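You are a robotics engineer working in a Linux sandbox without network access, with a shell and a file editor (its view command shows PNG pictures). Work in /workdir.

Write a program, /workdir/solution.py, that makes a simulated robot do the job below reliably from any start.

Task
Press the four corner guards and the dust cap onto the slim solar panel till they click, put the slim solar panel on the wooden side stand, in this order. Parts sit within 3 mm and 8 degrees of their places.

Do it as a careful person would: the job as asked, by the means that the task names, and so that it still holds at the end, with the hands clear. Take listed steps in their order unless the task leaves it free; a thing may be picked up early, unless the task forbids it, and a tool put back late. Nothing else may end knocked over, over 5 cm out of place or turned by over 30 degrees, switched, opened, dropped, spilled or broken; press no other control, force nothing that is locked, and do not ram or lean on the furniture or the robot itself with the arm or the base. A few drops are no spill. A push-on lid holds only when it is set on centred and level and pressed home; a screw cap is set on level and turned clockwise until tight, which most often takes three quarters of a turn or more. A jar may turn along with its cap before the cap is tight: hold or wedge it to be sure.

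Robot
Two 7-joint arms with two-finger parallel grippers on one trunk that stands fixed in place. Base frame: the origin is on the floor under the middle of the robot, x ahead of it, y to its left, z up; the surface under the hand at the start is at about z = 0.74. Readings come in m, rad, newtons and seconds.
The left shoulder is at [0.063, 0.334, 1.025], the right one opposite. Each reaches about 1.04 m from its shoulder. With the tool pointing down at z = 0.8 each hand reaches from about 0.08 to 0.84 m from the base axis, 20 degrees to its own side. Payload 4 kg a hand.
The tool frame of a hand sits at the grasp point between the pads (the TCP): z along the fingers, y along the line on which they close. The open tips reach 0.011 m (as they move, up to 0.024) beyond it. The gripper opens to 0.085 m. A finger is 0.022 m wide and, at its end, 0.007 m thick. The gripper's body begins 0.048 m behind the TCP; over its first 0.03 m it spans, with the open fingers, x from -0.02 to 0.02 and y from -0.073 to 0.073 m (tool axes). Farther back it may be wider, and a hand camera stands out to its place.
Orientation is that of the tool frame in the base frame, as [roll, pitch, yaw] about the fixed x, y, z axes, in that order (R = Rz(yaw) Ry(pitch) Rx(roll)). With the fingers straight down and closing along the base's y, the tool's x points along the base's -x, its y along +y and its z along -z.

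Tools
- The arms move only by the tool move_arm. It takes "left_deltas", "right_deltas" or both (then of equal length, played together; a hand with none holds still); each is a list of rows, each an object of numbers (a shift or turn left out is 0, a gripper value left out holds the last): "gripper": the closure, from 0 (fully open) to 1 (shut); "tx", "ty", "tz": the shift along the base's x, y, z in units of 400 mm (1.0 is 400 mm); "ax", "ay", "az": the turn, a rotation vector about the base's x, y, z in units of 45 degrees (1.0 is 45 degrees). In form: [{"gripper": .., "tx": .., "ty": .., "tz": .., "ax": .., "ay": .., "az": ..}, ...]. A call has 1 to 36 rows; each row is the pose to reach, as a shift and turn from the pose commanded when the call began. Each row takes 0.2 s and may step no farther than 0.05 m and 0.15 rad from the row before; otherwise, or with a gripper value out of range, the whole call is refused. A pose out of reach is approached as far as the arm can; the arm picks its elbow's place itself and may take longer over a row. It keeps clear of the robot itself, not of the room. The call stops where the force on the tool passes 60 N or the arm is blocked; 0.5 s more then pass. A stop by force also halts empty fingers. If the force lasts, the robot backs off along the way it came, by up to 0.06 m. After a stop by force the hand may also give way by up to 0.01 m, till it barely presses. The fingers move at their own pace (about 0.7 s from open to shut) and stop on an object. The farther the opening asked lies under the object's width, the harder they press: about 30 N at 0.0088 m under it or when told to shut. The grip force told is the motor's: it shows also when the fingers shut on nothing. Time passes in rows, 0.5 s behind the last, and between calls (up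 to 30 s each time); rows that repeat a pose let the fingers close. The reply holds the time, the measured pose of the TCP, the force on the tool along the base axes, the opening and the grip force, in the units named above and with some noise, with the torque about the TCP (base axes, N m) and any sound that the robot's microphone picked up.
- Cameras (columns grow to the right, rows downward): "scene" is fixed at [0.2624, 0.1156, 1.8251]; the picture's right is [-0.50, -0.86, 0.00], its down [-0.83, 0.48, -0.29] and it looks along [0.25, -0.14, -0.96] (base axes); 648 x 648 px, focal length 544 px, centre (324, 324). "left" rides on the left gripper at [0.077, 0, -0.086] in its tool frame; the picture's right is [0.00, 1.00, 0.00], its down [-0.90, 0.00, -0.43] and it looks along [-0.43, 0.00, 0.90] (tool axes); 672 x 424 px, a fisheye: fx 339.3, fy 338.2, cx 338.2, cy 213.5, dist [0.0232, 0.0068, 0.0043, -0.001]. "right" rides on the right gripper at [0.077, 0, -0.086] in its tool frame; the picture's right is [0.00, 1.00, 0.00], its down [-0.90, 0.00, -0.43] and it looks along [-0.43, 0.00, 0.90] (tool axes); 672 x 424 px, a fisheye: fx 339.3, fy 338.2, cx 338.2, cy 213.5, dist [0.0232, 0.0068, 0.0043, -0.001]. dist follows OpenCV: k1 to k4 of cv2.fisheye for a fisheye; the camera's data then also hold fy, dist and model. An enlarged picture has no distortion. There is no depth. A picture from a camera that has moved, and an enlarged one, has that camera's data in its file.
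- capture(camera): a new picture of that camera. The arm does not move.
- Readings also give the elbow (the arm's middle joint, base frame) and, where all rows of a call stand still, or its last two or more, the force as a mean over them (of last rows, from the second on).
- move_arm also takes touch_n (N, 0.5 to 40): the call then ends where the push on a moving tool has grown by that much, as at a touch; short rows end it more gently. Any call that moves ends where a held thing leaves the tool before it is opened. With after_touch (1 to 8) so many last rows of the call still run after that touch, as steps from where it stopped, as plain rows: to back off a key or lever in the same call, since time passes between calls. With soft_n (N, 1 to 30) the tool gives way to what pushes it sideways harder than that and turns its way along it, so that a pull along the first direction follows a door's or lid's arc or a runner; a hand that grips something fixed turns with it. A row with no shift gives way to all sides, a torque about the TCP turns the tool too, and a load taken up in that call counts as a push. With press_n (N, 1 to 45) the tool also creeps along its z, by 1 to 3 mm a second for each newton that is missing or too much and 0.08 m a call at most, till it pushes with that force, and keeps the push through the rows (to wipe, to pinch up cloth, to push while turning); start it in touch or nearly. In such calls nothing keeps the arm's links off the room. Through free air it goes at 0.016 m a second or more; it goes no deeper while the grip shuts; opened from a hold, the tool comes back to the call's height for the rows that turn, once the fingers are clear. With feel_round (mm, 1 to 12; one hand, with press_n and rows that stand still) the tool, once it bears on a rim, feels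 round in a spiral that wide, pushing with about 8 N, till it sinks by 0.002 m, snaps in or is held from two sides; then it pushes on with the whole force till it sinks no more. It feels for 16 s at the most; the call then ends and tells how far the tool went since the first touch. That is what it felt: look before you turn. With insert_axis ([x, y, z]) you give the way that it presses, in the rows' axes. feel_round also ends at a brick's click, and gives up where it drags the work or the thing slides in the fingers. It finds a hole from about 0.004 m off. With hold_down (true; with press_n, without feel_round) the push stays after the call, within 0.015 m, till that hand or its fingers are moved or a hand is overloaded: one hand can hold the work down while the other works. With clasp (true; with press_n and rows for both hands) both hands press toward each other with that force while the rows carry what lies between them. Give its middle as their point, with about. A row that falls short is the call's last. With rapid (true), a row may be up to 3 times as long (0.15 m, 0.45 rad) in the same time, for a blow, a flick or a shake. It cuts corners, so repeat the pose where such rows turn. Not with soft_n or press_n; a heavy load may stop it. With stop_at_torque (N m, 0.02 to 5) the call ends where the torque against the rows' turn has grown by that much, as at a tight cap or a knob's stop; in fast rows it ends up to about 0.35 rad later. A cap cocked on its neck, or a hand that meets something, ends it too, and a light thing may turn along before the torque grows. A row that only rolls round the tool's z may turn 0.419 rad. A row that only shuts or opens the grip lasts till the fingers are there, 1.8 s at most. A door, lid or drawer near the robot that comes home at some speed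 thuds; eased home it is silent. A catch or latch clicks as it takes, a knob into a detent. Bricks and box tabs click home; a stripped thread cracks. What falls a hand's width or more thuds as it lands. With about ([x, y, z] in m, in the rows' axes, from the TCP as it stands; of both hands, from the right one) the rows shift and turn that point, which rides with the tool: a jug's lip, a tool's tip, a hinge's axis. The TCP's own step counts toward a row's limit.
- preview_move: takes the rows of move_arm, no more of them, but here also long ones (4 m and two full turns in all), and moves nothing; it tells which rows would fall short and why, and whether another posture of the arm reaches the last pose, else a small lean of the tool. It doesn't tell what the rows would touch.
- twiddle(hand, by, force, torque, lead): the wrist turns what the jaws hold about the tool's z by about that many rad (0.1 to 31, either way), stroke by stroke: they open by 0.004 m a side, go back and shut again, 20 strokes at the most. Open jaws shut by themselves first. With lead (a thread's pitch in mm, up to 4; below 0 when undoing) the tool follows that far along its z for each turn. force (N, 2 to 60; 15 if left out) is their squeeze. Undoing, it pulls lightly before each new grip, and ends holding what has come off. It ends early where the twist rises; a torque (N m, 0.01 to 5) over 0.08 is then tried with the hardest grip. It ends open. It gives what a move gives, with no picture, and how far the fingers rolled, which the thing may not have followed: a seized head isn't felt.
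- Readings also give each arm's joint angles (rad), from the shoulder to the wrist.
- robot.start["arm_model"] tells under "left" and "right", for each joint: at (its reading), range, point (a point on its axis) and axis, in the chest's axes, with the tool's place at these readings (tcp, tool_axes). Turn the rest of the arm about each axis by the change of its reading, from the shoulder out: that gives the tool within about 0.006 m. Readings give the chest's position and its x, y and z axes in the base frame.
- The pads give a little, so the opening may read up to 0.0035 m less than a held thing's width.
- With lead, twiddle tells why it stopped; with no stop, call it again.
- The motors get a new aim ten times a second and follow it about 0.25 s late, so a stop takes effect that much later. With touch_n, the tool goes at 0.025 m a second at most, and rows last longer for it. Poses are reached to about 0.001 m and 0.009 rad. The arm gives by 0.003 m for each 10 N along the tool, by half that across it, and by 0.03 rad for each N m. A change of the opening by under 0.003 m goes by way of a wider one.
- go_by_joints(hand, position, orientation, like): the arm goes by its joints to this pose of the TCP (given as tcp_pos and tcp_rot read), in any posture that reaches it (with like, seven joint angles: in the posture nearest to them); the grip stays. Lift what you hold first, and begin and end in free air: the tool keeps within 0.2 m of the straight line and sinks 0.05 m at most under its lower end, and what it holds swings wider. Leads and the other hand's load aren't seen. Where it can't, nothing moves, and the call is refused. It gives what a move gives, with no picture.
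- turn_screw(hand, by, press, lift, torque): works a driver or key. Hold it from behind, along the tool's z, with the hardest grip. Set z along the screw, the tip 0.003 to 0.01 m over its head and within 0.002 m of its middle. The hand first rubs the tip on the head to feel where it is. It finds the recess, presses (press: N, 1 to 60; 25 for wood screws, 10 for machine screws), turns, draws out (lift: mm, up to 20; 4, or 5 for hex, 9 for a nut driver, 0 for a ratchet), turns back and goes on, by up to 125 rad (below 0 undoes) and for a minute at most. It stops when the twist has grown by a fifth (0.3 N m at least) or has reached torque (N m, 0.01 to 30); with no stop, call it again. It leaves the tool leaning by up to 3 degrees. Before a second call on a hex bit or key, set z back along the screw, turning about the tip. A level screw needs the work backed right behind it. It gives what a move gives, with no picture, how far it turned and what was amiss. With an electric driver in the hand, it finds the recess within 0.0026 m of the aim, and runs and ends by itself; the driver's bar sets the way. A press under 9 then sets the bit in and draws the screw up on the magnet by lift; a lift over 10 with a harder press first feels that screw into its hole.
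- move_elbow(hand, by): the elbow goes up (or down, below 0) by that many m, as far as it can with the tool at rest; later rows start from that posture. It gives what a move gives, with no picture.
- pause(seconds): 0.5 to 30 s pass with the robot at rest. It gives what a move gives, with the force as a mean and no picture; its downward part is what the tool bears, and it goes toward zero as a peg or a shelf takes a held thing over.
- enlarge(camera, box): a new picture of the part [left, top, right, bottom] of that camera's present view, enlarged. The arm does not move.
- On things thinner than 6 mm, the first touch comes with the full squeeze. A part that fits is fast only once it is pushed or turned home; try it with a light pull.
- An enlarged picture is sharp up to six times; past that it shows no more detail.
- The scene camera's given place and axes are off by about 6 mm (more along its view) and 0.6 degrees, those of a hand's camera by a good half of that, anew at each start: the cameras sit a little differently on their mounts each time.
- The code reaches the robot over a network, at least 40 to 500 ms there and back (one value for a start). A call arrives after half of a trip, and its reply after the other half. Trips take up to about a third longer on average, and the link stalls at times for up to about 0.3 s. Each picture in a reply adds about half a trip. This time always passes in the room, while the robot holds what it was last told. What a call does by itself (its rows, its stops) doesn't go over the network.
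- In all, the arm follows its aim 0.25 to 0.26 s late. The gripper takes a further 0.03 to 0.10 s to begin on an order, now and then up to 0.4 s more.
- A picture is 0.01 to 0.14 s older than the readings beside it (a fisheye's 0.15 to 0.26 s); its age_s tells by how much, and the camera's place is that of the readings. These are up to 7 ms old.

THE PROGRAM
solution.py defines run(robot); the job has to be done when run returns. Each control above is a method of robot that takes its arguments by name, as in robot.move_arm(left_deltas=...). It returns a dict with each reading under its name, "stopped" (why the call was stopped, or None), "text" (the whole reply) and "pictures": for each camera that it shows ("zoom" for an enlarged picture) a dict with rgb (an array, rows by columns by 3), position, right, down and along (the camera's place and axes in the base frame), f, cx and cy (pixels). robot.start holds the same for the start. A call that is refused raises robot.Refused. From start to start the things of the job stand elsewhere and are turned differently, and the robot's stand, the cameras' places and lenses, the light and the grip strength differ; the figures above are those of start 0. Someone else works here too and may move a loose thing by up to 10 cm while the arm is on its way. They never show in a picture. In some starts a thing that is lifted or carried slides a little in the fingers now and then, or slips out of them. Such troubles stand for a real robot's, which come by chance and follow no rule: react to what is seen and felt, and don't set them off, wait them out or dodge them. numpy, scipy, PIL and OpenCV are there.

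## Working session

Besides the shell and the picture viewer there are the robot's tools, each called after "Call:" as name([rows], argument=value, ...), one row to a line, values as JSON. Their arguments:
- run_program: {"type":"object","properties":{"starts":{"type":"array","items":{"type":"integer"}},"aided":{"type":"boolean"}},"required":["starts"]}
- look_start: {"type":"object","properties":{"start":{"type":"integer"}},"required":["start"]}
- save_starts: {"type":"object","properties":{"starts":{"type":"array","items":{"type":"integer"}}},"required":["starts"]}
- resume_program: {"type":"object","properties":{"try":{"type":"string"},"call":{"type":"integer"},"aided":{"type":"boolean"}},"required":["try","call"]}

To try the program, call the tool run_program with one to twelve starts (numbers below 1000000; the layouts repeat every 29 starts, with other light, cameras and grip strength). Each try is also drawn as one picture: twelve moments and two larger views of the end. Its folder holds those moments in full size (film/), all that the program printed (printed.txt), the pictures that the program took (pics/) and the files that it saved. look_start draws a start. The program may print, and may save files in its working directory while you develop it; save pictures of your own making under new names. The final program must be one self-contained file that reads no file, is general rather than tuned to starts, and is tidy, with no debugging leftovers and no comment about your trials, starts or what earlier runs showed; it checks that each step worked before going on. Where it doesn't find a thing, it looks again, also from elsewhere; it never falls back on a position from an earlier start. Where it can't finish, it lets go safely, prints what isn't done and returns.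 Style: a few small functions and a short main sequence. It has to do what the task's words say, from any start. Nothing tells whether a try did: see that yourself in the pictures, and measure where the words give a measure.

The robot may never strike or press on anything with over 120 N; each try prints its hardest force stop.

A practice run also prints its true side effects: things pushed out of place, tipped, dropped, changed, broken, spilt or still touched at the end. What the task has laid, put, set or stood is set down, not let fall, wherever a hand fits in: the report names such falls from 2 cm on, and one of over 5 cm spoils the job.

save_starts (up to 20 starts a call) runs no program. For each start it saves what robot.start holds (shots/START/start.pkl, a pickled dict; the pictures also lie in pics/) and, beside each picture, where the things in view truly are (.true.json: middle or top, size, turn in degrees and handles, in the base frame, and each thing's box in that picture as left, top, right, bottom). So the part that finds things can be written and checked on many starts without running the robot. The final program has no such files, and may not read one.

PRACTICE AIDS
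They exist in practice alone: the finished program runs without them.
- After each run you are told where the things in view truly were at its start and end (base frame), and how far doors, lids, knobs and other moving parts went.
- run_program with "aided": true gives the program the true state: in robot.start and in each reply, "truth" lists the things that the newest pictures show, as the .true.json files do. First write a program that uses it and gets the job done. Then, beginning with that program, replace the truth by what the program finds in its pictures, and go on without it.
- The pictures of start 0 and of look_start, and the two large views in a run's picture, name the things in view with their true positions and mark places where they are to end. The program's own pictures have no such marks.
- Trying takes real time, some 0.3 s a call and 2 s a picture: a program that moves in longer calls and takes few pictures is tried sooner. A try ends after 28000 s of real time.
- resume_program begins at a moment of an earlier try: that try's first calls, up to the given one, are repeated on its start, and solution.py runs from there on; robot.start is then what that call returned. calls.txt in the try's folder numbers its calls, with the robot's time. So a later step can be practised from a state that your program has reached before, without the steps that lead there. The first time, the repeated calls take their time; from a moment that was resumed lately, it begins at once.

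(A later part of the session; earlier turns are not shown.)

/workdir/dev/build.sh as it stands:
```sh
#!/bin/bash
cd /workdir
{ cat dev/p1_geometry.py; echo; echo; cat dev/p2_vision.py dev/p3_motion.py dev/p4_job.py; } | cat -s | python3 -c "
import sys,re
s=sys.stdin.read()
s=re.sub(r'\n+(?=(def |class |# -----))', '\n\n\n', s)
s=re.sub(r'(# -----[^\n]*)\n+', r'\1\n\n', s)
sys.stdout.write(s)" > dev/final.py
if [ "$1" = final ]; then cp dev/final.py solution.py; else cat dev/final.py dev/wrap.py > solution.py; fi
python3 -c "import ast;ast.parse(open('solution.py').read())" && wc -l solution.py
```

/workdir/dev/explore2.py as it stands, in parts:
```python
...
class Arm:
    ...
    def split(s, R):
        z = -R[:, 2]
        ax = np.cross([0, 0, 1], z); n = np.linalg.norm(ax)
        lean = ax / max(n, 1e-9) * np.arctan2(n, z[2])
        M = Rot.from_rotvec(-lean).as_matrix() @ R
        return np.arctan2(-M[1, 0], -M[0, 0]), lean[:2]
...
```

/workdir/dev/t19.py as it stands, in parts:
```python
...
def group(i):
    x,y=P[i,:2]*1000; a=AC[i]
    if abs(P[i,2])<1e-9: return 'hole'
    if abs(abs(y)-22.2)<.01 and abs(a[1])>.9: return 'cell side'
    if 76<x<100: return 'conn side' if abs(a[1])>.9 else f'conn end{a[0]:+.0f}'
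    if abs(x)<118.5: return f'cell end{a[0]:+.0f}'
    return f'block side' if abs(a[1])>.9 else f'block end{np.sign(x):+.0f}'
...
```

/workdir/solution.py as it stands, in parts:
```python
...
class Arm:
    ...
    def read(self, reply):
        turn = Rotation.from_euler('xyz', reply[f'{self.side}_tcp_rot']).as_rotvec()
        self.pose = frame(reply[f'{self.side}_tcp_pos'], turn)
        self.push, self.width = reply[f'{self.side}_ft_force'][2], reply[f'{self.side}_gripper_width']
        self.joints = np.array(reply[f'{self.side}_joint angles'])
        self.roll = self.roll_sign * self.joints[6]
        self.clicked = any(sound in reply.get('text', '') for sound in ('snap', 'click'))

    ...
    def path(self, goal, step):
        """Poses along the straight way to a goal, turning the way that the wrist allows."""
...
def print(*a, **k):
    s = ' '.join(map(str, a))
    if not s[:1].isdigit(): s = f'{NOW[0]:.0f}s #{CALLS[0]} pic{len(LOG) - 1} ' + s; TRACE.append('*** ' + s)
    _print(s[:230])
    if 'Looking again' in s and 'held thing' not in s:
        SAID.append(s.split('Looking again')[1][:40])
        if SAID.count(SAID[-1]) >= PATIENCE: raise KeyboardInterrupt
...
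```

```bash
cd /workdir; for s in 91 102 83 95 89 85 98; do echo "== $s"; grep 'survey\|let fall\|draw_away\|press \|\*\*\*' runs/036_start$s/trace.txt | grep -v 'no loose' | head -16 | cut -c1-190; done
```

```text
== 91
22s #10 survey [('cor', [408.0, 242.0]), ('cor', [473.0, -94.0]), ('cor', [481.0, 112.0]), ('cor', [479.0, 183.0]), ('dus', [484.0, 27.0])]
100s #41 let fall corner guard 55 -43
121s #51 let fall corner guard 10 -37
*** 136s #58 pic14 Looking again: the fingers missed the corner guard.
170s #69 survey [('cor', [395.0, 118.0]), ('cor', [464.0, -4.0]), ('cor', [480.0, 186.0]), ('dus', [485.0, 29.0])]
217s #99 press corner guard True
250s #128 press corner guard True
317s #174 press corner guard True
350s #186 survey [('dus', [488.0, 30.0])]
401s #202 survey [('dus', [487.0, 30.0])]
452s #218 survey [('dus', [487.0, 30.0])]
504s #234 survey [('dus', [488.0, 31.0])]
554s #249 survey [('dus', [487.0, 29.0])]
== 102
22s #10 survey [('cor', [430.0, 76.0]), ('cor', [537.0, 243.0]), ('cor', [539.0, -58.0]), ('cor', [734.0, 249.0]), ('dus', [546.0, 153.0])]
97s #43 let fall corner guard 55 -43
119s #53 let fall corner guard 10 -37
144s #65 let fall corner guard -84 -59
*** 144s #65 pic14 Looking again: harness is done.
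172s #75 survey [('cor', [500.0, 32.0]), ('cor', [552.0, -88.0]), ('cor', [739.0, 244.0]), ('dus', [547.0, 152.0])]
222s #107 press corner guard True
258s #133 press corner guard True
*** 279s #147 pic28 Looking again: the fingers met something on their way to the corner guard.
311s #158 survey [('cor', [553.0, -86.0]), ('dus', [547.0, 151.0])]
331s #167 draw_away right [555.2 -86.7 739.5][0. 0. 0.] 12
*** 347s #171 pic36 Looking again: a small part had to be drawn into the open.
381s #183 survey [('cor', [554.0, -52.0]), ('dus', [547.0, 152.0])]
403s #192 draw_away right [555.4 -51.9 739.3][0. 0. 0.] 12
*** 418s #196 pic44 Looking again: a small part had to be drawn into the open.
454s #208 survey [('cor', [524.0, -47.0]), ('dus', [546.0, 151.0])]
== 83
18s #10 survey [('cor', [362.0, 16.0]), ('cor', [401.0, 369.0]), ('cor', [525.0, 295.0]), ('cor', [558.0, 358.0]), ('dus', [440.0, 173.0])]
120s #61 let fall corner guard 55 -43
140s #72 let fall corner guard 10 -37
156s #82 let fall corner guard -84 -59
*** 156s #82 pic16 Looking again: harness is done.
186s #92 survey [('cor', [407.0, 72.0]), ('cor', [487.0, -27.0]), ('cor', [556.0, 358.0]), ('dus', [438.0, 179.0])]
236s #127 press corner guard True
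300s #172 press corner guard True
312s #179 draw_away left [485.7 -26.2 739.5][0. 0. 0.] 12
*** 331s #184 pic32 Looking again: a small part had to be drawn into the open.
361s #195 survey [('cor', [464.0, -29.0]), ('dus', [437.0, 179.0])]
434s #241 press corner guard True
467s #253 survey [('dus', [436.0, 178.0])]
517s #269 survey [('dus', [437.0, 179.0])]
567s #285 survey [('dus', [437.0, 179.0])]
617s #301 survey [('dus', [437.0, 178.0])]
== 95
24s #10 survey [('cor', [459.0, 210.0]), ('cor', [472.0, 103.0]), ('cor', [522.0, 240.0]), ('cor', [683.0, 251.0]), ('dus', [470.0, 44.0])]
110s #40 let fall corner guard 55 -43
135s #50 let fall corner guard 10 -37
157s #63 let fall corner guard -84 -59
*** 157s #63 pic14 Looking again: harness is done.
187s #73 survey [('cor', [512.0, 95.0]), ('cor', [500.0, -65.0]), ('cor', [683.0, 251.0]), ('dus', [472.0, 43.0])]
248s #107 press corner guard True
257s #113 draw_away left [485.7  94.8 740. ][   0.     0.  -179.3] 2
350s #152 press corner guard True
387s #164 survey [('cor', [511.0, 95.0]), ('dus', [472.0, 44.0])]
*** 428s #180 pic36 Looking again: the fingers met something on their way to the corner guard.
464s #191 survey [('cor', [511.0, 94.0]), ('dus', [472.0, 43.0])]
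561s #238 press corner guard True
596s #250 survey [('cor', [535.0, 91.0]), ('dus', [472.0, 43.0])]
749s #326 press corner guard True
803s #361 press dust cap True
== 89
22s #10 survey [('cor', [369.0, 1.0]), ('cor', [407.0, 214.0]), ('cor', [432.0, 115.0]), ('cor', [667.0, 134.0]), ('dus', [351.0, 78.0])]
96s #41 let fall corner guard 55 -43
120s #52 let fall corner guard 10 -37
*** 132s #57 pic15 Looking again: harness is done.
161s #67 survey [('cor', [402.0, 110.0]), ('cor', [455.0, 36.0]), ('cor', [452.0, 126.0]), ('cor', [666.0, 135.0]), ('dus', [349.0, 73.0])]
216s #97 press corner guard True
398s #199 press corner guard True
435s #230 press corner guard True
470s #257 press corner guard True
513s #292 press dust cap True
*** 555s #317 pic48 Done: all five parts have clicked in, and the panel lies on the stand.
== 85
22s #10 survey [('cor', [445.0, 79.0]), ('cor', [560.0, 303.0]), ('cor', [594.0, 243.0]), ('cor', [744.0, 105.0]), ('dus', [408.0, -22.0])]
97s #40 let fall corner guard 55 -43
116s #51 let fall corner guard 10 -37
135s #62 let fall corner guard -84 -59
*** 135s #62 pic14 Looking again: harness is done.
164s #72 survey [('cor', [426.0, 68.0]), ('cor', [468.0, -21.0]), ('cor', [479.0, 48.0]), ('cor', [743.0, 102.0]), ('dus', [413.0, -28.0])]
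273s #137 press corner guard True
391s #213 press corner guard True
437s #244 press corner guard True
474s #277 press corner guard True
510s #310 press dust cap True
*** 546s #332 pic46 Done: all five parts have clicked in, and the panel lies on the stand.
== 98
24s #10 survey [('cor', [353.0, 82.0]), ('cor', [425.0, 304.0]), ('cor', [557.0, 336.0]), ('cor', [679.0, 240.0]), ('dus', [414.0, 62.0])]
144s #60 let fall corner guard -23 56
173s #74 let fall corner guard -18 -31
194s #86 let fall corner guard 145 3
*** 194s #86 pic16 Looking again: harness is done.
225s #96 survey [('cor', [353.0, 45.0]), ('cor', [496.0, 328.0]), ('cor', [679.0, 236.0]), ('cor', [711.0, 87.0]), ('dus', [420.0, 61.0])]
322s #151 press corner guard True
457s #230 press corner guard True
501s #262 press corner guard True
544s #293 press corner guard True
590s #324 press dust cap True
*** 636s #349 pic47 Done: all five parts have clicked in, and the panel lies on the stand.
```

```bash
cd /workdir; cat > dev/slips.py <<'E'
import glob,re,numpy as np,os
tot=0
for f in sorted(glob.glob('runs/*/trace.txt')):
    d=os.path.dirname(f); src=open(d+'/solution.py').read()
    if 'harness' in src: continue
    L=open(f).read().split('\n'); tot+=1
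    prev=None; last=None
    for i,l in enumerate(L):
        if ' survey ' in l: prev=eval(l.split('survey ')[1])
        if ' picked ' in l: last=l.split('picked ')[1].split('[')[0]; t0=l.split()[0]
        if ' mv ' in l and 'held thing left' in l:
            p=np.array(l.split('[')[1].split(']')[0].split(),float); row=re.search(r'row (\d+)',l).group(1); n=l.split()[4]
            nxt=next((eval(m.split('survey ')[1]) for m in L[i:] if ' survey ' in m),None)
            if nxt is None or last is None: print(d,'no survey'); continue
            new=[q for k,q in nxt if all(np.hypot(*(np.array(q)-r))>12 for _,r in prev)]
            print(d[5:],last,'at',p.round(),f'row {row}/{n}','->',new,[round(float(np.hypot(*(np.array(q)-p[:2])))) for q in new])
print(tot)
E
python3 dev/slips.py
```

```text
013_start45 left solar panel  at [529.  47. 801.] row 7/7 -> [] []
013_start45 right solar panel  at [524.  55. 800.] row 3/3 -> [] []
014_start40 left solar panel  at [602.  53. 801.] row 2/6 -> [] []
runs/014_start40 no survey
014_start42 left corner guard  at [662. 110. 857.] row 16/21 -> [[721.0, 255.0]] [157]
014_start48 left corner guard  at [755. 276. 849.] row 1/7 -> [[760.0, 230.0]] [46]
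023_start58 left corner guard  at [447.  20. 851.] row 1/10 -> [[452.0, 26.0]] [8]
023_start66 left corner guard  at [575. 180. 855.] row 11/23 -> [[471.0, 212.0]] [109]
024_start66 right corner guard  at [477.  97. 849.] row 2/25 -> [] []
029_start70 right corner guard  at [ 535. -144.  857.] row 11/13 -> [[462.0, -146.0]] [73]
029_start70 left corner guard  at [445.  -2. 852.] row 20/22 -> [[475.0, -60.0]] [65]
029_start73 right corner guard  at [596. -56. 854.] row 9/21 -> [[492.0, -61.0]] [104]
032_start88 right dust cap  at [ 414. -130.  836.] row 1/6 -> [[345.0, -134.0]] [69]
033_start101 left corner guard  at [663.  77. 855.] row 7/14 -> [[683.0, 110.0]] [39]
033_start96 left corner guard  at [611. 191. 861.] row 13/13 -> [[584.0, 264.0]] [78]
033_start97 left corner guard  at [609. 192. 860.] row 1/4 -> [[651.0, 331.0]] [145]
034_start106 right corner guard  at [623. -16. 860.] row 13/13 -> [[584.0, -0.0]] [42]
034_start106 right corner guard  at [464.  -4. 851.] row 1/7 -> [[462.0, -6.0]] [2]
034_start107 right solar panel  at [ 619. -393.  805.] row 11/11 -> [] []
034_start108 left corner guard  at [565. 224. 858.] row 10/14 -> [[635.0, 271.0]] [84]
034_start111 right corner guard  at [564. -67. 859.] row 6/6 -> [[534.0, -103.0]] [47]
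034_start111 left corner guard  at [449.  16. 852.] row 18/18 -> [[421.0, 70.0]] [61]
034_start114 left corner guard  at [508.   9. 852.] row 8/9 -> [[692.0, 13.0], [413.0, -28.0]] [184, 102]
96
```

```bash
cd /workdir; dev/build.sh; cp dev/final.py dev/good5.py; awk 'length>120' dev/final.py | wc -l
```

```text
1203 solution.py
0
```

Call:
run_program(starts=[115,116,117,118,119,120,121,122,123,124,125,126])

```text
start 115: the program ran to its end; ended at 366 s after 260 calls; force stops 0; side effects: none; picture: runs/037_start115/film.png
truly, at the start (base frame, m): corner guard middle [0.388, 0.05, 0.754], turned 9.0 degrees; corner guard middle [0.592, 0.157, 0.754], turned -166.0 degrees; corner guard middle [0.701, 0.135, 0.754], turned -161.0 degrees; corner guard middle [0.458, -0.243, 0.754], turned 178.0 degrees; dust cap middle [0.693, 0.007, 0.748], turned -117.0 degrees; slim solar panel middle [0.494, -0.08, 0.756], turned -7.0 degrees; wooden side stand top [0.568, -0.397, 0.764], turned -90.0 degrees; black plug middle [0.704, 0.494, 0.746], turned -90.0 degrees; leaflet middle [0.909, -0.256, 0.873], turned -85.0 degrees
truly, at the end (base frame, m): corner guard middle [0.55, -0.526, 0.784], turned 180.0 degrees; corner guard middle [0.551, -0.269, 0.784], turned 90.0 degrees; corner guard middle [0.587, -0.269, 0.784], turned 0.0 degrees; corner guard middle [0.586, -0.526, 0.784], turned -91.0 degrees; dust cap middle [0.568, -0.485, 0.791], turned -83.0 degrees; slim solar panel middle [0.569, -0.397, 0.777], turned -90.0 degrees; wooden side stand top [0.568, -0.397, 0.764], turned -90.0 degrees; spring plunger middle [0.468, -0.647, 0.773], turned -90.0 degrees; spring plunger middle [0.518, -0.647, 0.773], turned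 -90.0 degrees; spring plunger middle [0.568, -0.647, 0.773], turned -90.0 degrees; plunger holder middle [0.568, -0.647, 0.748], turned -90.0 degrees; spring plunger middle [0.618, -0.647, 0.773], turned -90.0 degrees; black plug middle [0.704, 0.494, 0.746], turned -90.0 degrees; spring plunger middle [0.668, -0.647, 0.773], turned -90.0 degrees
362s #257 pic33 Done: all five parts have clicked in, and the panel lies on the stand.

start 116: the program ran to its end; ended at 394 s after 246 calls; force stops 0; side effects: none; picture: runs/037_start116/film.png
truly, at the start (base frame, m): corner guard middle [0.451, 0.119, 0.754], turned 29.0 degrees; corner guard middle [0.81, 0.246, 0.754], turned -11.0 degrees; corner guard middle [0.435, 0.209, 0.754], turned 117.0 degrees; corner guard middle [0.377, -0.033, 0.754], turned 56.0 degrees; dust cap middle [0.442, -0.123, 0.748], turned 173.0 degrees; slim solar panel middle [0.609, 0.047, 0.757], turned 58.0 degrees; wooden side stand top [0.518, -0.347, 0.764], turned -90.0 degrees; black plug middle [0.654, 0.544, 0.746], turned -90.0 degrees
truly, at the end (base frame, m): corner guard middle [0.537, -0.218, 0.784], turned 0.0 degrees; corner guard middle [0.501, -0.476, 0.784], turned -180.0 degrees; corner guard middle [0.501, -0.218, 0.784], turned 90.0 degrees; corner guard middle [0.536, -0.476, 0.784], turned -90.0 degrees; dust cap middle [0.519, -0.259, 0.791], turned 173.0 degrees; slim solar panel middle [0.519, -0.347, 0.777], turned 90.0 degrees; wooden side stand top [0.518, -0.347, 0.764], turned -90.0 degrees; spring plunger middle [0.418, -0.597, 0.773], turned -90.0 degrees; spring plunger middle [0.468, -0.597, 0.773], turned -90.0 degrees; spring plunger middle [0.518, -0.597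, 0.773], turned -90.0 degrees; spring plunger middle [0.568, -0.597, 0.773], turned -90.0 degrees; plunger holder middle [0.518, -0.597, 0.748], turned -90.0 degrees; spring plunger middle [0.618, -0.597, 0.773], turned -90.0 degrees; black plug middle [0.654, 0.544, 0.746], turned -90.0 degrees; union nut middle [0.403, -0.746, 0.747], turned 90.0 degrees
388s #243 pic33 Done: all five parts have clicked in, and the panel lies on the stand.

start 117: the program ran to its end; ended at 316 s after 229 calls; force stops 0; side effects: none; picture: runs/037_start117/film.png
truly, at the start (base frame, m): corner guard middle [0.661, 0.204, 0.754], turned 114.0 degrees; corner guard middle [0.407, -0.044, 0.754], turned 109.0 degrees; corner guard middle [0.602, 0.21, 0.754], turned 154.0 degrees; corner guard middle [0.36, -0.178, 0.754], turned -53.0 degrees; dust cap middle [0.413, -0.129, 0.748], turned 104.0 degrees; slim solar panel middle [0.592, -0.035, 0.757], turned -57.0 degrees; wooden side stand top [0.518, -0.347, 0.764], turned -90.0 degrees; spring plunger middle [0.468, -0.597, 0.773], turned -90.0 degrees; spring plunger middle [0.418, -0.597, 0.773], turned -90.0 degrees; spring plunger middle [0.518, -0.597, 0.773], turned -90.0 degrees; leaflet middle [0.818, -0.018, 0.873], turned -90.0 degrees; spring plunger middle [0.568, -0.597, 0.773], turned -90.0 degrees; plunger holder middle [0.518, -0.597, 0.748], turned -90.0 degrees
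truly, at the end (base frame, m): corner guard middle [0.502, -0.219, 0.784], turned 90.0 degrees; corner guard middle [0.538, -0.477, 0.784], turned -90.0 degrees; corner guard middle [0.538, -0.219, 0.784], turned -1.0 degrees; corner guard middle [0.502, -0.477, 0.784], turned -180.0 degrees; dust cap middle [0.52, -0.436, 0.791], turned 104.0 degrees; slim solar panel middle [0.52, -0.348, 0.777], turned -90.0 degrees; wooden side stand top [0.518, -0.347, 0.764], turned -90.0 degrees; spring plunger middle [0.418, -0.597, 0.773], turned -90.0 degrees; spring plunger middle [0.468, -0.597, 0.773], turned -90.0 degrees; spring plunger middle [0.518, -0.597, 0.773], turned -90.0 degrees; spring plunger middle [0.568, -0.597, 0.773], turned -90.0 degrees; plunger holder middle [0.518, -0.597, 0.748], turned -90.0 degrees; spring plunger middle [0.618, -0.597, 0.773], turned -90.0 degrees; black plug middle [0.654, 0.544, 0.746], turned -90.0 degrees; union nut middle [0.403, -0.746, 0.747], turned 90.0 degrees
311s #226 pic32 Done: all five parts have clicked in, and the panel lies on the stand.

start 118: the program ran to its end; ended at 315 s after 212 calls; force stops 0; side effects: none; picture: runs/037_start118/film.png
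truly, at the start (base frame, m): corner guard middle [0.668, 0.136, 0.754], turned -163.0 degrees; corner guard middle [0.375, -0.002, 0.754], turned 137.0 degrees; corner guard middle [0.428, 0.112, 0.754], turned -40.0 degrees; corner guard middle [0.406, 0.213, 0.754], turned 152.0 degrees; dust cap middle [0.347, 0.073, 0.748], turned -33.0 degrees; slim solar panel middle [0.558, 0.098, 0.777], turned -90.0 degrees; wooden side stand top [0.518, -0.247, 0.764], turned -90.0 degrees
truly, at the end (base frame, m): corner guard middle [0.5, -0.117, 0.784], turned 90.0 degrees; corner guard middle [0.534, -0.375, 0.784], turned -91.0 degrees; corner guard middle [0.498, -0.375, 0.784], turned 180.0 degrees; corner guard middle [0.536, -0.118, 0.784], turned 0.0 degrees; dust cap middle [0.516, -0.334, 0.791], turned -33.0 degrees; slim solar panel middle [0.517, -0.246, 0.777], turned -90.0 degrees; wooden side stand top [0.518, -0.247, 0.764], turned -90.0 degrees; spring plunger middle [0.418, -0.497, 0.773], turned -90.0 degrees; spring plunger middle [0.468, -0.497, 0.773], turned -90.0 degrees; spring plunger middle [0.518, -0.497, 0.773], turned -90.0 degrees; spring plunger middle [0.568, -0.497, 0.773], turned -90.0 degrees; plunger holder middle [0.518, -0.497, 0.748], turned -90.0 degrees; spring plunger middle [0.618, -0.497, 0.773], turned -90.0 degrees; union nut middle [0.403, -0.646, 0.747], turned 90.0 degrees; union nut middle [0.411, -0.713, 0.747], turned 90.0 degrees; black plug middle [0.654, 0.644, 0.746], turned -90.0 degrees
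11s #4 go_by_joints left [-0.267, 0.202, -0.103, 1.456, 0.017, 1.485, -0.028] None
309s #209 pic30 Done: all five parts have clicked in, and the panel lies on the stand.

start 119: the program ran to its end; ended at 327 s after 247 calls; force stops 0; side effects: none; picture: runs/037_start119/film.png
truly, at the start (base frame, m): corner guard middle [0.563, 0.132, 0.754], turned -19.0 degrees; corner guard middle [0.546, 0.199, 0.754], turned 53.0 degrees; corner guard middle [0.766, 0.213, 0.754], turned -128.0 degrees; corner guard middle [0.546, 0.028, 0.754], turned -133.0 degrees; dust cap middle [0.845, 0.104, 0.748], turned 45.0 degrees; slim solar panel middle [0.658, -0.002, 0.777], turned -90.0 degrees; wooden side stand top [0.618, -0.347, 0.764], turned -90.0 degrees; leaflet middle [0.861, -0.195, 0.873], turned -88.0 degrees
truly, at the end (base frame, m): corner guard middle [0.635, -0.217, 0.784], turned 1.0 degrees; corner guard middle [0.599, -0.218, 0.784], turned 91.0 degrees; corner guard middle [0.601, -0.475, 0.784], turned -180.0 degrees; corner guard middle [0.636, -0.475, 0.784], turned -90.0 degrees; dust cap middle [0.618, -0.434, 0.791], turned 43.0 degrees; slim solar panel middle [0.618, -0.346, 0.777], turned -90.0 degrees; wooden side stand top [0.618, -0.347, 0.764], turned -90.0 degrees; spring plunger middle [0.518, -0.597, 0.773], turned -90.0 degrees; spring plunger middle [0.568, -0.597, 0.773], turned -90.0 degrees; spring plunger middle [0.618, -0.597, 0.773], turned -90.0 degrees; plunger holder middle [0.618, -0.597, 0.748], turned -90.0 degrees; spring plunger middle [0.668, -0.597, 0.773], turned -90.0 degrees
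322s #244 pic32 Done: all five parts have clicked in, and the panel lies on the stand.

start 120: the program ran to its end; ended at 340 s after 207 calls; force stops 0; side effects: none; picture: runs/037_start120/film.png
truly, at the start (base frame, m): corner guard middle [0.481, 0.184, 0.754], turned 88.0 degrees; corner guard middle [0.41, 0.243, 0.754], turned 138.0 degrees; corner guard middle [0.475, -0.093, 0.754], turned 106.0 degrees; corner guard middle [0.482, 0.113, 0.754], turned 6.0 degrees; dust cap middle [0.485, 0.03, 0.748], turned 168.0 degrees; slim solar panel middle [0.608, 0.048, 0.777], turned -90.0 degrees; wooden side stand top [0.568, -0.297, 0.764], turned -90.0 degrees
truly, at the end (base frame, m): corner guard middle [0.587, -0.167, 0.784], turned 0.0 degrees; corner guard middle [0.551, -0.167, 0.784], turned 90.0 degrees; corner guard middle [0.588, -0.425, 0.784], turned -90.0 degrees; corner guard middle [0.552, -0.425, 0.784], turned 180.0 degrees; dust cap middle [0.57, -0.384, 0.791], turned 167.0 degrees; slim solar panel middle [0.569, -0.296, 0.777], turned -90.0 degrees; wooden side stand top [0.568, -0.297, 0.764], turned -90.0 degrees; spring plunger middle [0.468, -0.547, 0.773], turned -90.0 degrees; spring plunger middle [0.518, -0.547, 0.773], turned -90.0 degrees; spring plunger middle [0.568, -0.547, 0.773], turned -90.0 degrees; plunger holder middle [0.568, -0.547, 0.748], turned -90.0 degrees; spring plunger middle [0.618, -0.547, 0.773], turned -90.0 degrees; spring plunger middle [0.668, -0.547, 0.773], turned -90.0 degrees; union nut middle [0.453, -0.696, 0.747], turned 90.0 degrees
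334s #204 pic30 Done: all five parts have clicked in, and the panel lies on the stand.

start 121: the program ran to its end; ended at 356 s after 214 calls; force stops 0; side effects: none; picture: runs/037_start121/film.png
truly, at the start (base frame, m): corner guard middle [0.605, 0.234, 0.754], turned -72.0 degrees; corner guard middle [0.403, 0.013, 0.754], turned -58.0 degrees; corner guard middle [0.51, 0.06, 0.754], turned 66.0 degrees; corner guard middle [0.492, -0.073, 0.754], turned 157.0 degrees; dust cap middle [0.719, 0.033, 0.748], turned -167.0 degrees; slim solar panel middle [0.608, -0.002, 0.777], turned -90.0 degrees; wooden side stand top [0.568, -0.347, 0.764], turned -90.0 degrees
truly, at the end (base frame, m): corner guard middle [0.587, -0.218, 0.784], turned -1.0 degrees; corner guard middle [0.55, -0.476, 0.784], turned 179.0 degrees; corner guard middle [0.552, -0.218, 0.784], turned 90.0 degrees; corner guard middle [0.586, -0.476, 0.784], turned -90.0 degrees; dust cap middle [0.568, -0.435, 0.791], turned -137.0 degrees; slim solar panel middle [0.569, -0.347, 0.777], turned -90.0 degrees; wooden side stand top [0.568, -0.347, 0.764], turned -90.0 degrees; spring plunger middle [0.468, -0.597, 0.773], turned -90.0 degrees; spring plunger middle [0.518, -0.597, 0.773], turned -90.0 degrees; spring plunger middle [0.568, -0.597, 0.773], turned -90.0 degrees; plunger holder middle [0.568, -0.597, 0.748], turned -90.0 degrees; spring plunger middle [0.618, -0.597, 0.773], turned -90.0 degrees; spring plunger middle [0.668, -0.597, 0.773], turned -90.0 degrees; union nut middle [0.453, -0.746, 0.747], turned 90.0 degrees; black plug middle [0.704, 0.544, 0.746], turned -90.0 degrees
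350s #211 pic31 Done: all five parts have clicked in, and the panel lies on the stand.

start 122: the program ran to its end; ended at 373 s after 224 calls; force stops 0; side effects: none; picture: runs/037_start122/film.png
truly, at the start (base frame, m): corner guard middle [0.458, 0.329, 0.754], turned 10.0 degrees; corner guard middle [0.52, 0.153, 0.754], turned -20.0 degrees; corner guard middle [0.646, 0.365, 0.754], turned 147.0 degrees; corner guard middle [0.515, 0.376, 0.754], turned -90.0 degrees; dust cap middle [0.434, 0.014, 0.748], turned 15.0 degrees; slim solar panel middle [0.658, 0.148, 0.777], turned -90.0 degrees; wooden side stand top [0.618, -0.197, 0.764], turned -90.0 degrees
truly, at the end (base frame, m): corner guard middle [0.599, -0.327, 0.784], turned 180.0 degrees; corner guard middle [0.635, -0.327, 0.784], turned -91.0 degrees; corner guard middle [0.635, -0.069, 0.784], turned 0.0 degrees; corner guard middle [0.6, -0.069, 0.784], turned 90.0 degrees; dust cap middle [0.617, -0.286, 0.791], turned 15.0 degrees; slim solar panel middle [0.617, -0.198, 0.777], turned -90.0 degrees; wooden side stand top [0.618, -0.197, 0.764], turned -90.0 degrees; spring plunger middle [0.518, -0.447, 0.773], turned -90.0 degrees; spring plunger middle [0.568, -0.447, 0.773], turned -90.0 degrees; spring plunger middle [0.618, -0.447, 0.773], turned -90.0 degrees; union nut middle [0.503, -0.596, 0.747], turned 90.0 degrees; plunger holder middle [0.618, -0.447, 0.748], turned -90.0 degrees; spring plunger middle [0.668, -0.447, 0.773], turned -90.0 degrees; union nut middle [0.511, -0.663, 0.747], turned 90.0 degrees; spring plunger middle [0.718, -0.447, 0.773], turned -90.0 degrees
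207s #123 pic21 Looking again: the fingers missed the corner guard.
367s #221 pic37 Done: all five parts have clicked in, and the panel lies on the stand.

start 123: the program ran to its end; ended at 340 s after 209 calls; force stops 0; side effects: none; picture: runs/037_start123/film.png
truly, at the start (base frame, m): corner guard middle [0.533, 0.082, 0.754], turned 167.0 degrees; corner guard middle [0.624, 0.327, 0.754], turned -67.0 degrees; corner guard middle [0.504, -0.161, 0.754], turned 82.0 degrees; corner guard middle [0.451, 0.146, 0.754], turned 9.0 degrees; dust cap middle [0.503, 0.213, 0.748], turned -144.0 degrees; slim solar panel middle [0.658, 0.098, 0.777], turned -90.0 degrees; wooden side stand top [0.618, -0.247, 0.764], turned -90.0 degrees; spring plunger middle [0.518, -0.497, 0.773], turned -90.0 degrees; spring plunger middle [0.568, -0.497, 0.773], turned -90.0 degrees; spring plunger middle [0.618, -0.497, 0.773], turned -90.0 degrees; plunger holder middle [0.618, -0.497, 0.748], turned -90.0 degrees; spring plunger middle [0.668, -0.497, 0.773], turned -90.0 degrees; spring plunger middle [0.718, -0.497, 0.773], turned -90.0 degrees
truly, at the end (base frame, m): corner guard middle [0.636, -0.375, 0.784], turned -90.0 degrees; corner guard middle [0.637, -0.117, 0.784], turned 0.0 degrees; corner guard middle [0.601, -0.375, 0.784], turned 180.0 degrees; corner guard middle [0.601, -0.117, 0.784], turned 89.0 degrees; dust cap middle [0.619, -0.334, 0.791], turned -122.0 degrees; slim solar panel middle [0.619, -0.246, 0.777], turned -90.0 degrees; wooden side stand top [0.618, -0.247, 0.764], turned -90.0 degrees; spring plunger middle [0.518, -0.497, 0.773], turned -90.0 degrees; spring plunger middle [0.568, -0.497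, 0.773], turned -90.0 degrees; spring plunger middle [0.618, -0.497, 0.773], turned -90.0 degrees; plunger holder middle [0.618, -0.497, 0.748], turned -90.0 degrees; union nut middle [0.503, -0.646, 0.747], turned 90.0 degrees; spring plunger middle [0.668, -0.497, 0.773], turned -90.0 degrees; spring plunger middle [0.718, -0.497, 0.773], turned -90.0 degrees; union nut middle [0.511, -0.713, 0.747], turned 90.0 degrees
333s #206 pic30 Done: all five parts have clicked in, and the panel lies on the stand.

start 124: the program ran to its end; ended at 599 s after 329 calls; force stops 0; side effects: none; picture: runs/037_start124/film.png
truly, at the start (base frame, m): corner guard middle [0.683, 0.251, 0.754], turned -68.0 degrees; corner guard middle [0.457, 0.206, 0.754], turned 18.0 degrees; corner guard middle [0.523, 0.239, 0.754], turned 164.0 degrees; corner guard middle [0.474, 0.101, 0.754], turned 94.0 degrees; dust cap middle [0.472, 0.042, 0.748], turned -75.0 degrees; slim solar panel middle [0.608, -0.002, 0.777], turned -90.0 degrees; wooden side stand top [0.568, -0.347, 0.764], turned -90.0 degrees; black plug middle [0.704, 0.544, 0.746], turned -90.0 degrees
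truly, at the end (base frame, m): corner guard middle [0.586, -0.218, 0.784], turned 0.0 degrees; corner guard middle [0.55, -0.218, 0.784], turned 90.0 degrees; corner guard middle [0.55, -0.475, 0.784], turned -180.0 degrees; corner guard middle [0.586, -0.475, 0.784], turned -89.0 degrees; dust cap middle [0.568, -0.434, 0.791], turned -75.0 degrees; slim solar panel middle [0.568, -0.346, 0.777], turned -90.0 degrees; wooden side stand top [0.568, -0.347, 0.764], turned -90.0 degrees; spring plunger middle [0.468, -0.597, 0.773], turned -90.0 degrees; spring plunger middle [0.518, -0.597, 0.773], turned -90.0 degrees; spring plunger middle [0.568, -0.597, 0.773], turned -90.0 degrees; plunger holder middle [0.568, -0.597, 0.748], turned -90.0 degrees; spring plunger middle [0.618, -0.597, 0.773], turned -90.0 degrees; spring plunger middle [0.668, -0.597, 0.773], turned -90.0 degrees; union nut middle [0.453, -0.746, 0.747], turned 90.0 degrees; black plug middle [0.704, 0.544, 0.746], turned -90.0 degrees
83s #36 pic12 Looking again: the fingers missed the corner guard.
178s #90 pic22 Looking again: the left arm stopped short: stopped in row 9 (left hand): the held thing left the tool; the commanded pose is now the measured one.
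234s #110 draw_away left [449.  209.4 740. ][  0.    0.  171.8] 2
273s #114 pic30 Looking again: a small part had to be drawn into the open.
594s #326 pic56 Done: all five parts have clicked in, and the panel lies on the stand.

start 125: the program ran to its end; ended at 362 s after 203 calls; force stops 0; side effects: none; picture: runs/037_start125/film.png
truly, at the start (base frame, m): corner guard middle [0.746, 0.262, 0.754], turned -95.0 degrees; corner guard middle [0.414, 0.12, 0.754], turned 12.0 degrees; corner guard middle [0.732, 0.33, 0.754], turned 170.0 degrees; corner guard middle [0.734, 0.214, 0.754], turned -101.0 degrees; dust cap middle [0.459, 0.178, 0.748], turned -54.0 degrees; slim solar panel middle [0.608, 0.048, 0.777], turned -90.0 degrees; wooden side stand top [0.568, -0.297, 0.764], turned -90.0 degrees; black plug middle [0.704, 0.594, 0.746], turned -90.0 degrees
truly, at the end (base frame, m): corner guard middle [0.551, -0.169, 0.784], turned 90.0 degrees; corner guard middle [0.55, -0.427, 0.784], turned -180.0 degrees; corner guard middle [0.586, -0.17, 0.784], turned -1.0 degrees; corner guard middle [0.586, -0.427, 0.784], turned -90.0 degrees; dust cap middle [0.568, -0.386, 0.791], turned -53.0 degrees; slim solar panel middle [0.568, -0.298, 0.777], turned -90.0 degrees; wooden side stand top [0.568, -0.297, 0.764], turned -90.0 degrees; spring plunger middle [0.468, -0.547, 0.773], turned -90.0 degrees; spring plunger middle [0.518, -0.547, 0.773], turned -90.0 degrees; spring plunger middle [0.568, -0.547, 0.773], turned -90.0 degrees; plunger holder middle [0.568, -0.547, 0.748], turned -90.0 degrees; spring plunger middle [0.618, -0.547, 0.773], turned -90.0 degrees; spring plunger middle [0.668, -0.547, 0.773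], turned -90.0 degrees; union nut middle [0.453, -0.696, 0.747], turned 90.0 degrees
356s #200 pic30 Done: all five parts have clicked in, and the panel lies on the stand.

start 126: the program ran to its end; ended at 281 s after 193 calls; force stops 0; side effects: none; picture: runs/037_start126/film.png
truly, at the start (base frame, m): corner guard middle [0.729, 0.298, 0.754], turned 118.0 degrees; corner guard middle [0.456, 0.245, 0.754], turned 136.0 degrees; corner guard middle [0.488, 0.11, 0.754], turned -75.0 degrees; corner guard middle [0.428, -0.157, 0.754], turned -18.0 degrees; dust cap middle [0.463, -0.095, 0.748], turned 102.0 degrees; slim solar panel middle [0.608, 0.048, 0.777], turned -90.0 degrees; wooden side stand top [0.568, -0.297, 0.764], turned -90.0 degrees; leaflet middle [0.834, 0.034, 0.873], turned -106.0 degrees
truly, at the end (base frame, m): corner guard middle [0.55, -0.169, 0.784], turned 90.0 degrees; corner guard middle [0.586, -0.169, 0.784], turned 0.0 degrees; corner guard middle [0.587, -0.426, 0.784], turned -90.0 degrees; corner guard middle [0.551, -0.427, 0.784], turned -180.0 degrees; dust cap middle [0.569, -0.386, 0.791], turned 102.0 degrees; slim solar panel middle [0.568, -0.298, 0.777], turned -90.0 degrees; wooden side stand top [0.568, -0.297, 0.764], turned -90.0 degrees; spring plunger middle [0.468, -0.547, 0.773], turned -90.0 degrees; spring plunger middle [0.518, -0.547, 0.773], turned -90.0 degrees; spring plunger middle [0.568, -0.547, 0.773], turned -90.0 degrees; plunger holder middle [0.568, -0.547, 0.748], turned -90.0 degrees; spring plunger middle [0.618, -0.547, 0.773], turned -90.0 degrees; spring plunger middle [0.668, -0.547, 0.773], turned -90.0 degrees; union nut middle [0.453,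 -0.696, 0.747], turned 90.0 degrees
275s #190 pic30 Done: all five parts have clicked in, and the panel lies on the stand.
```

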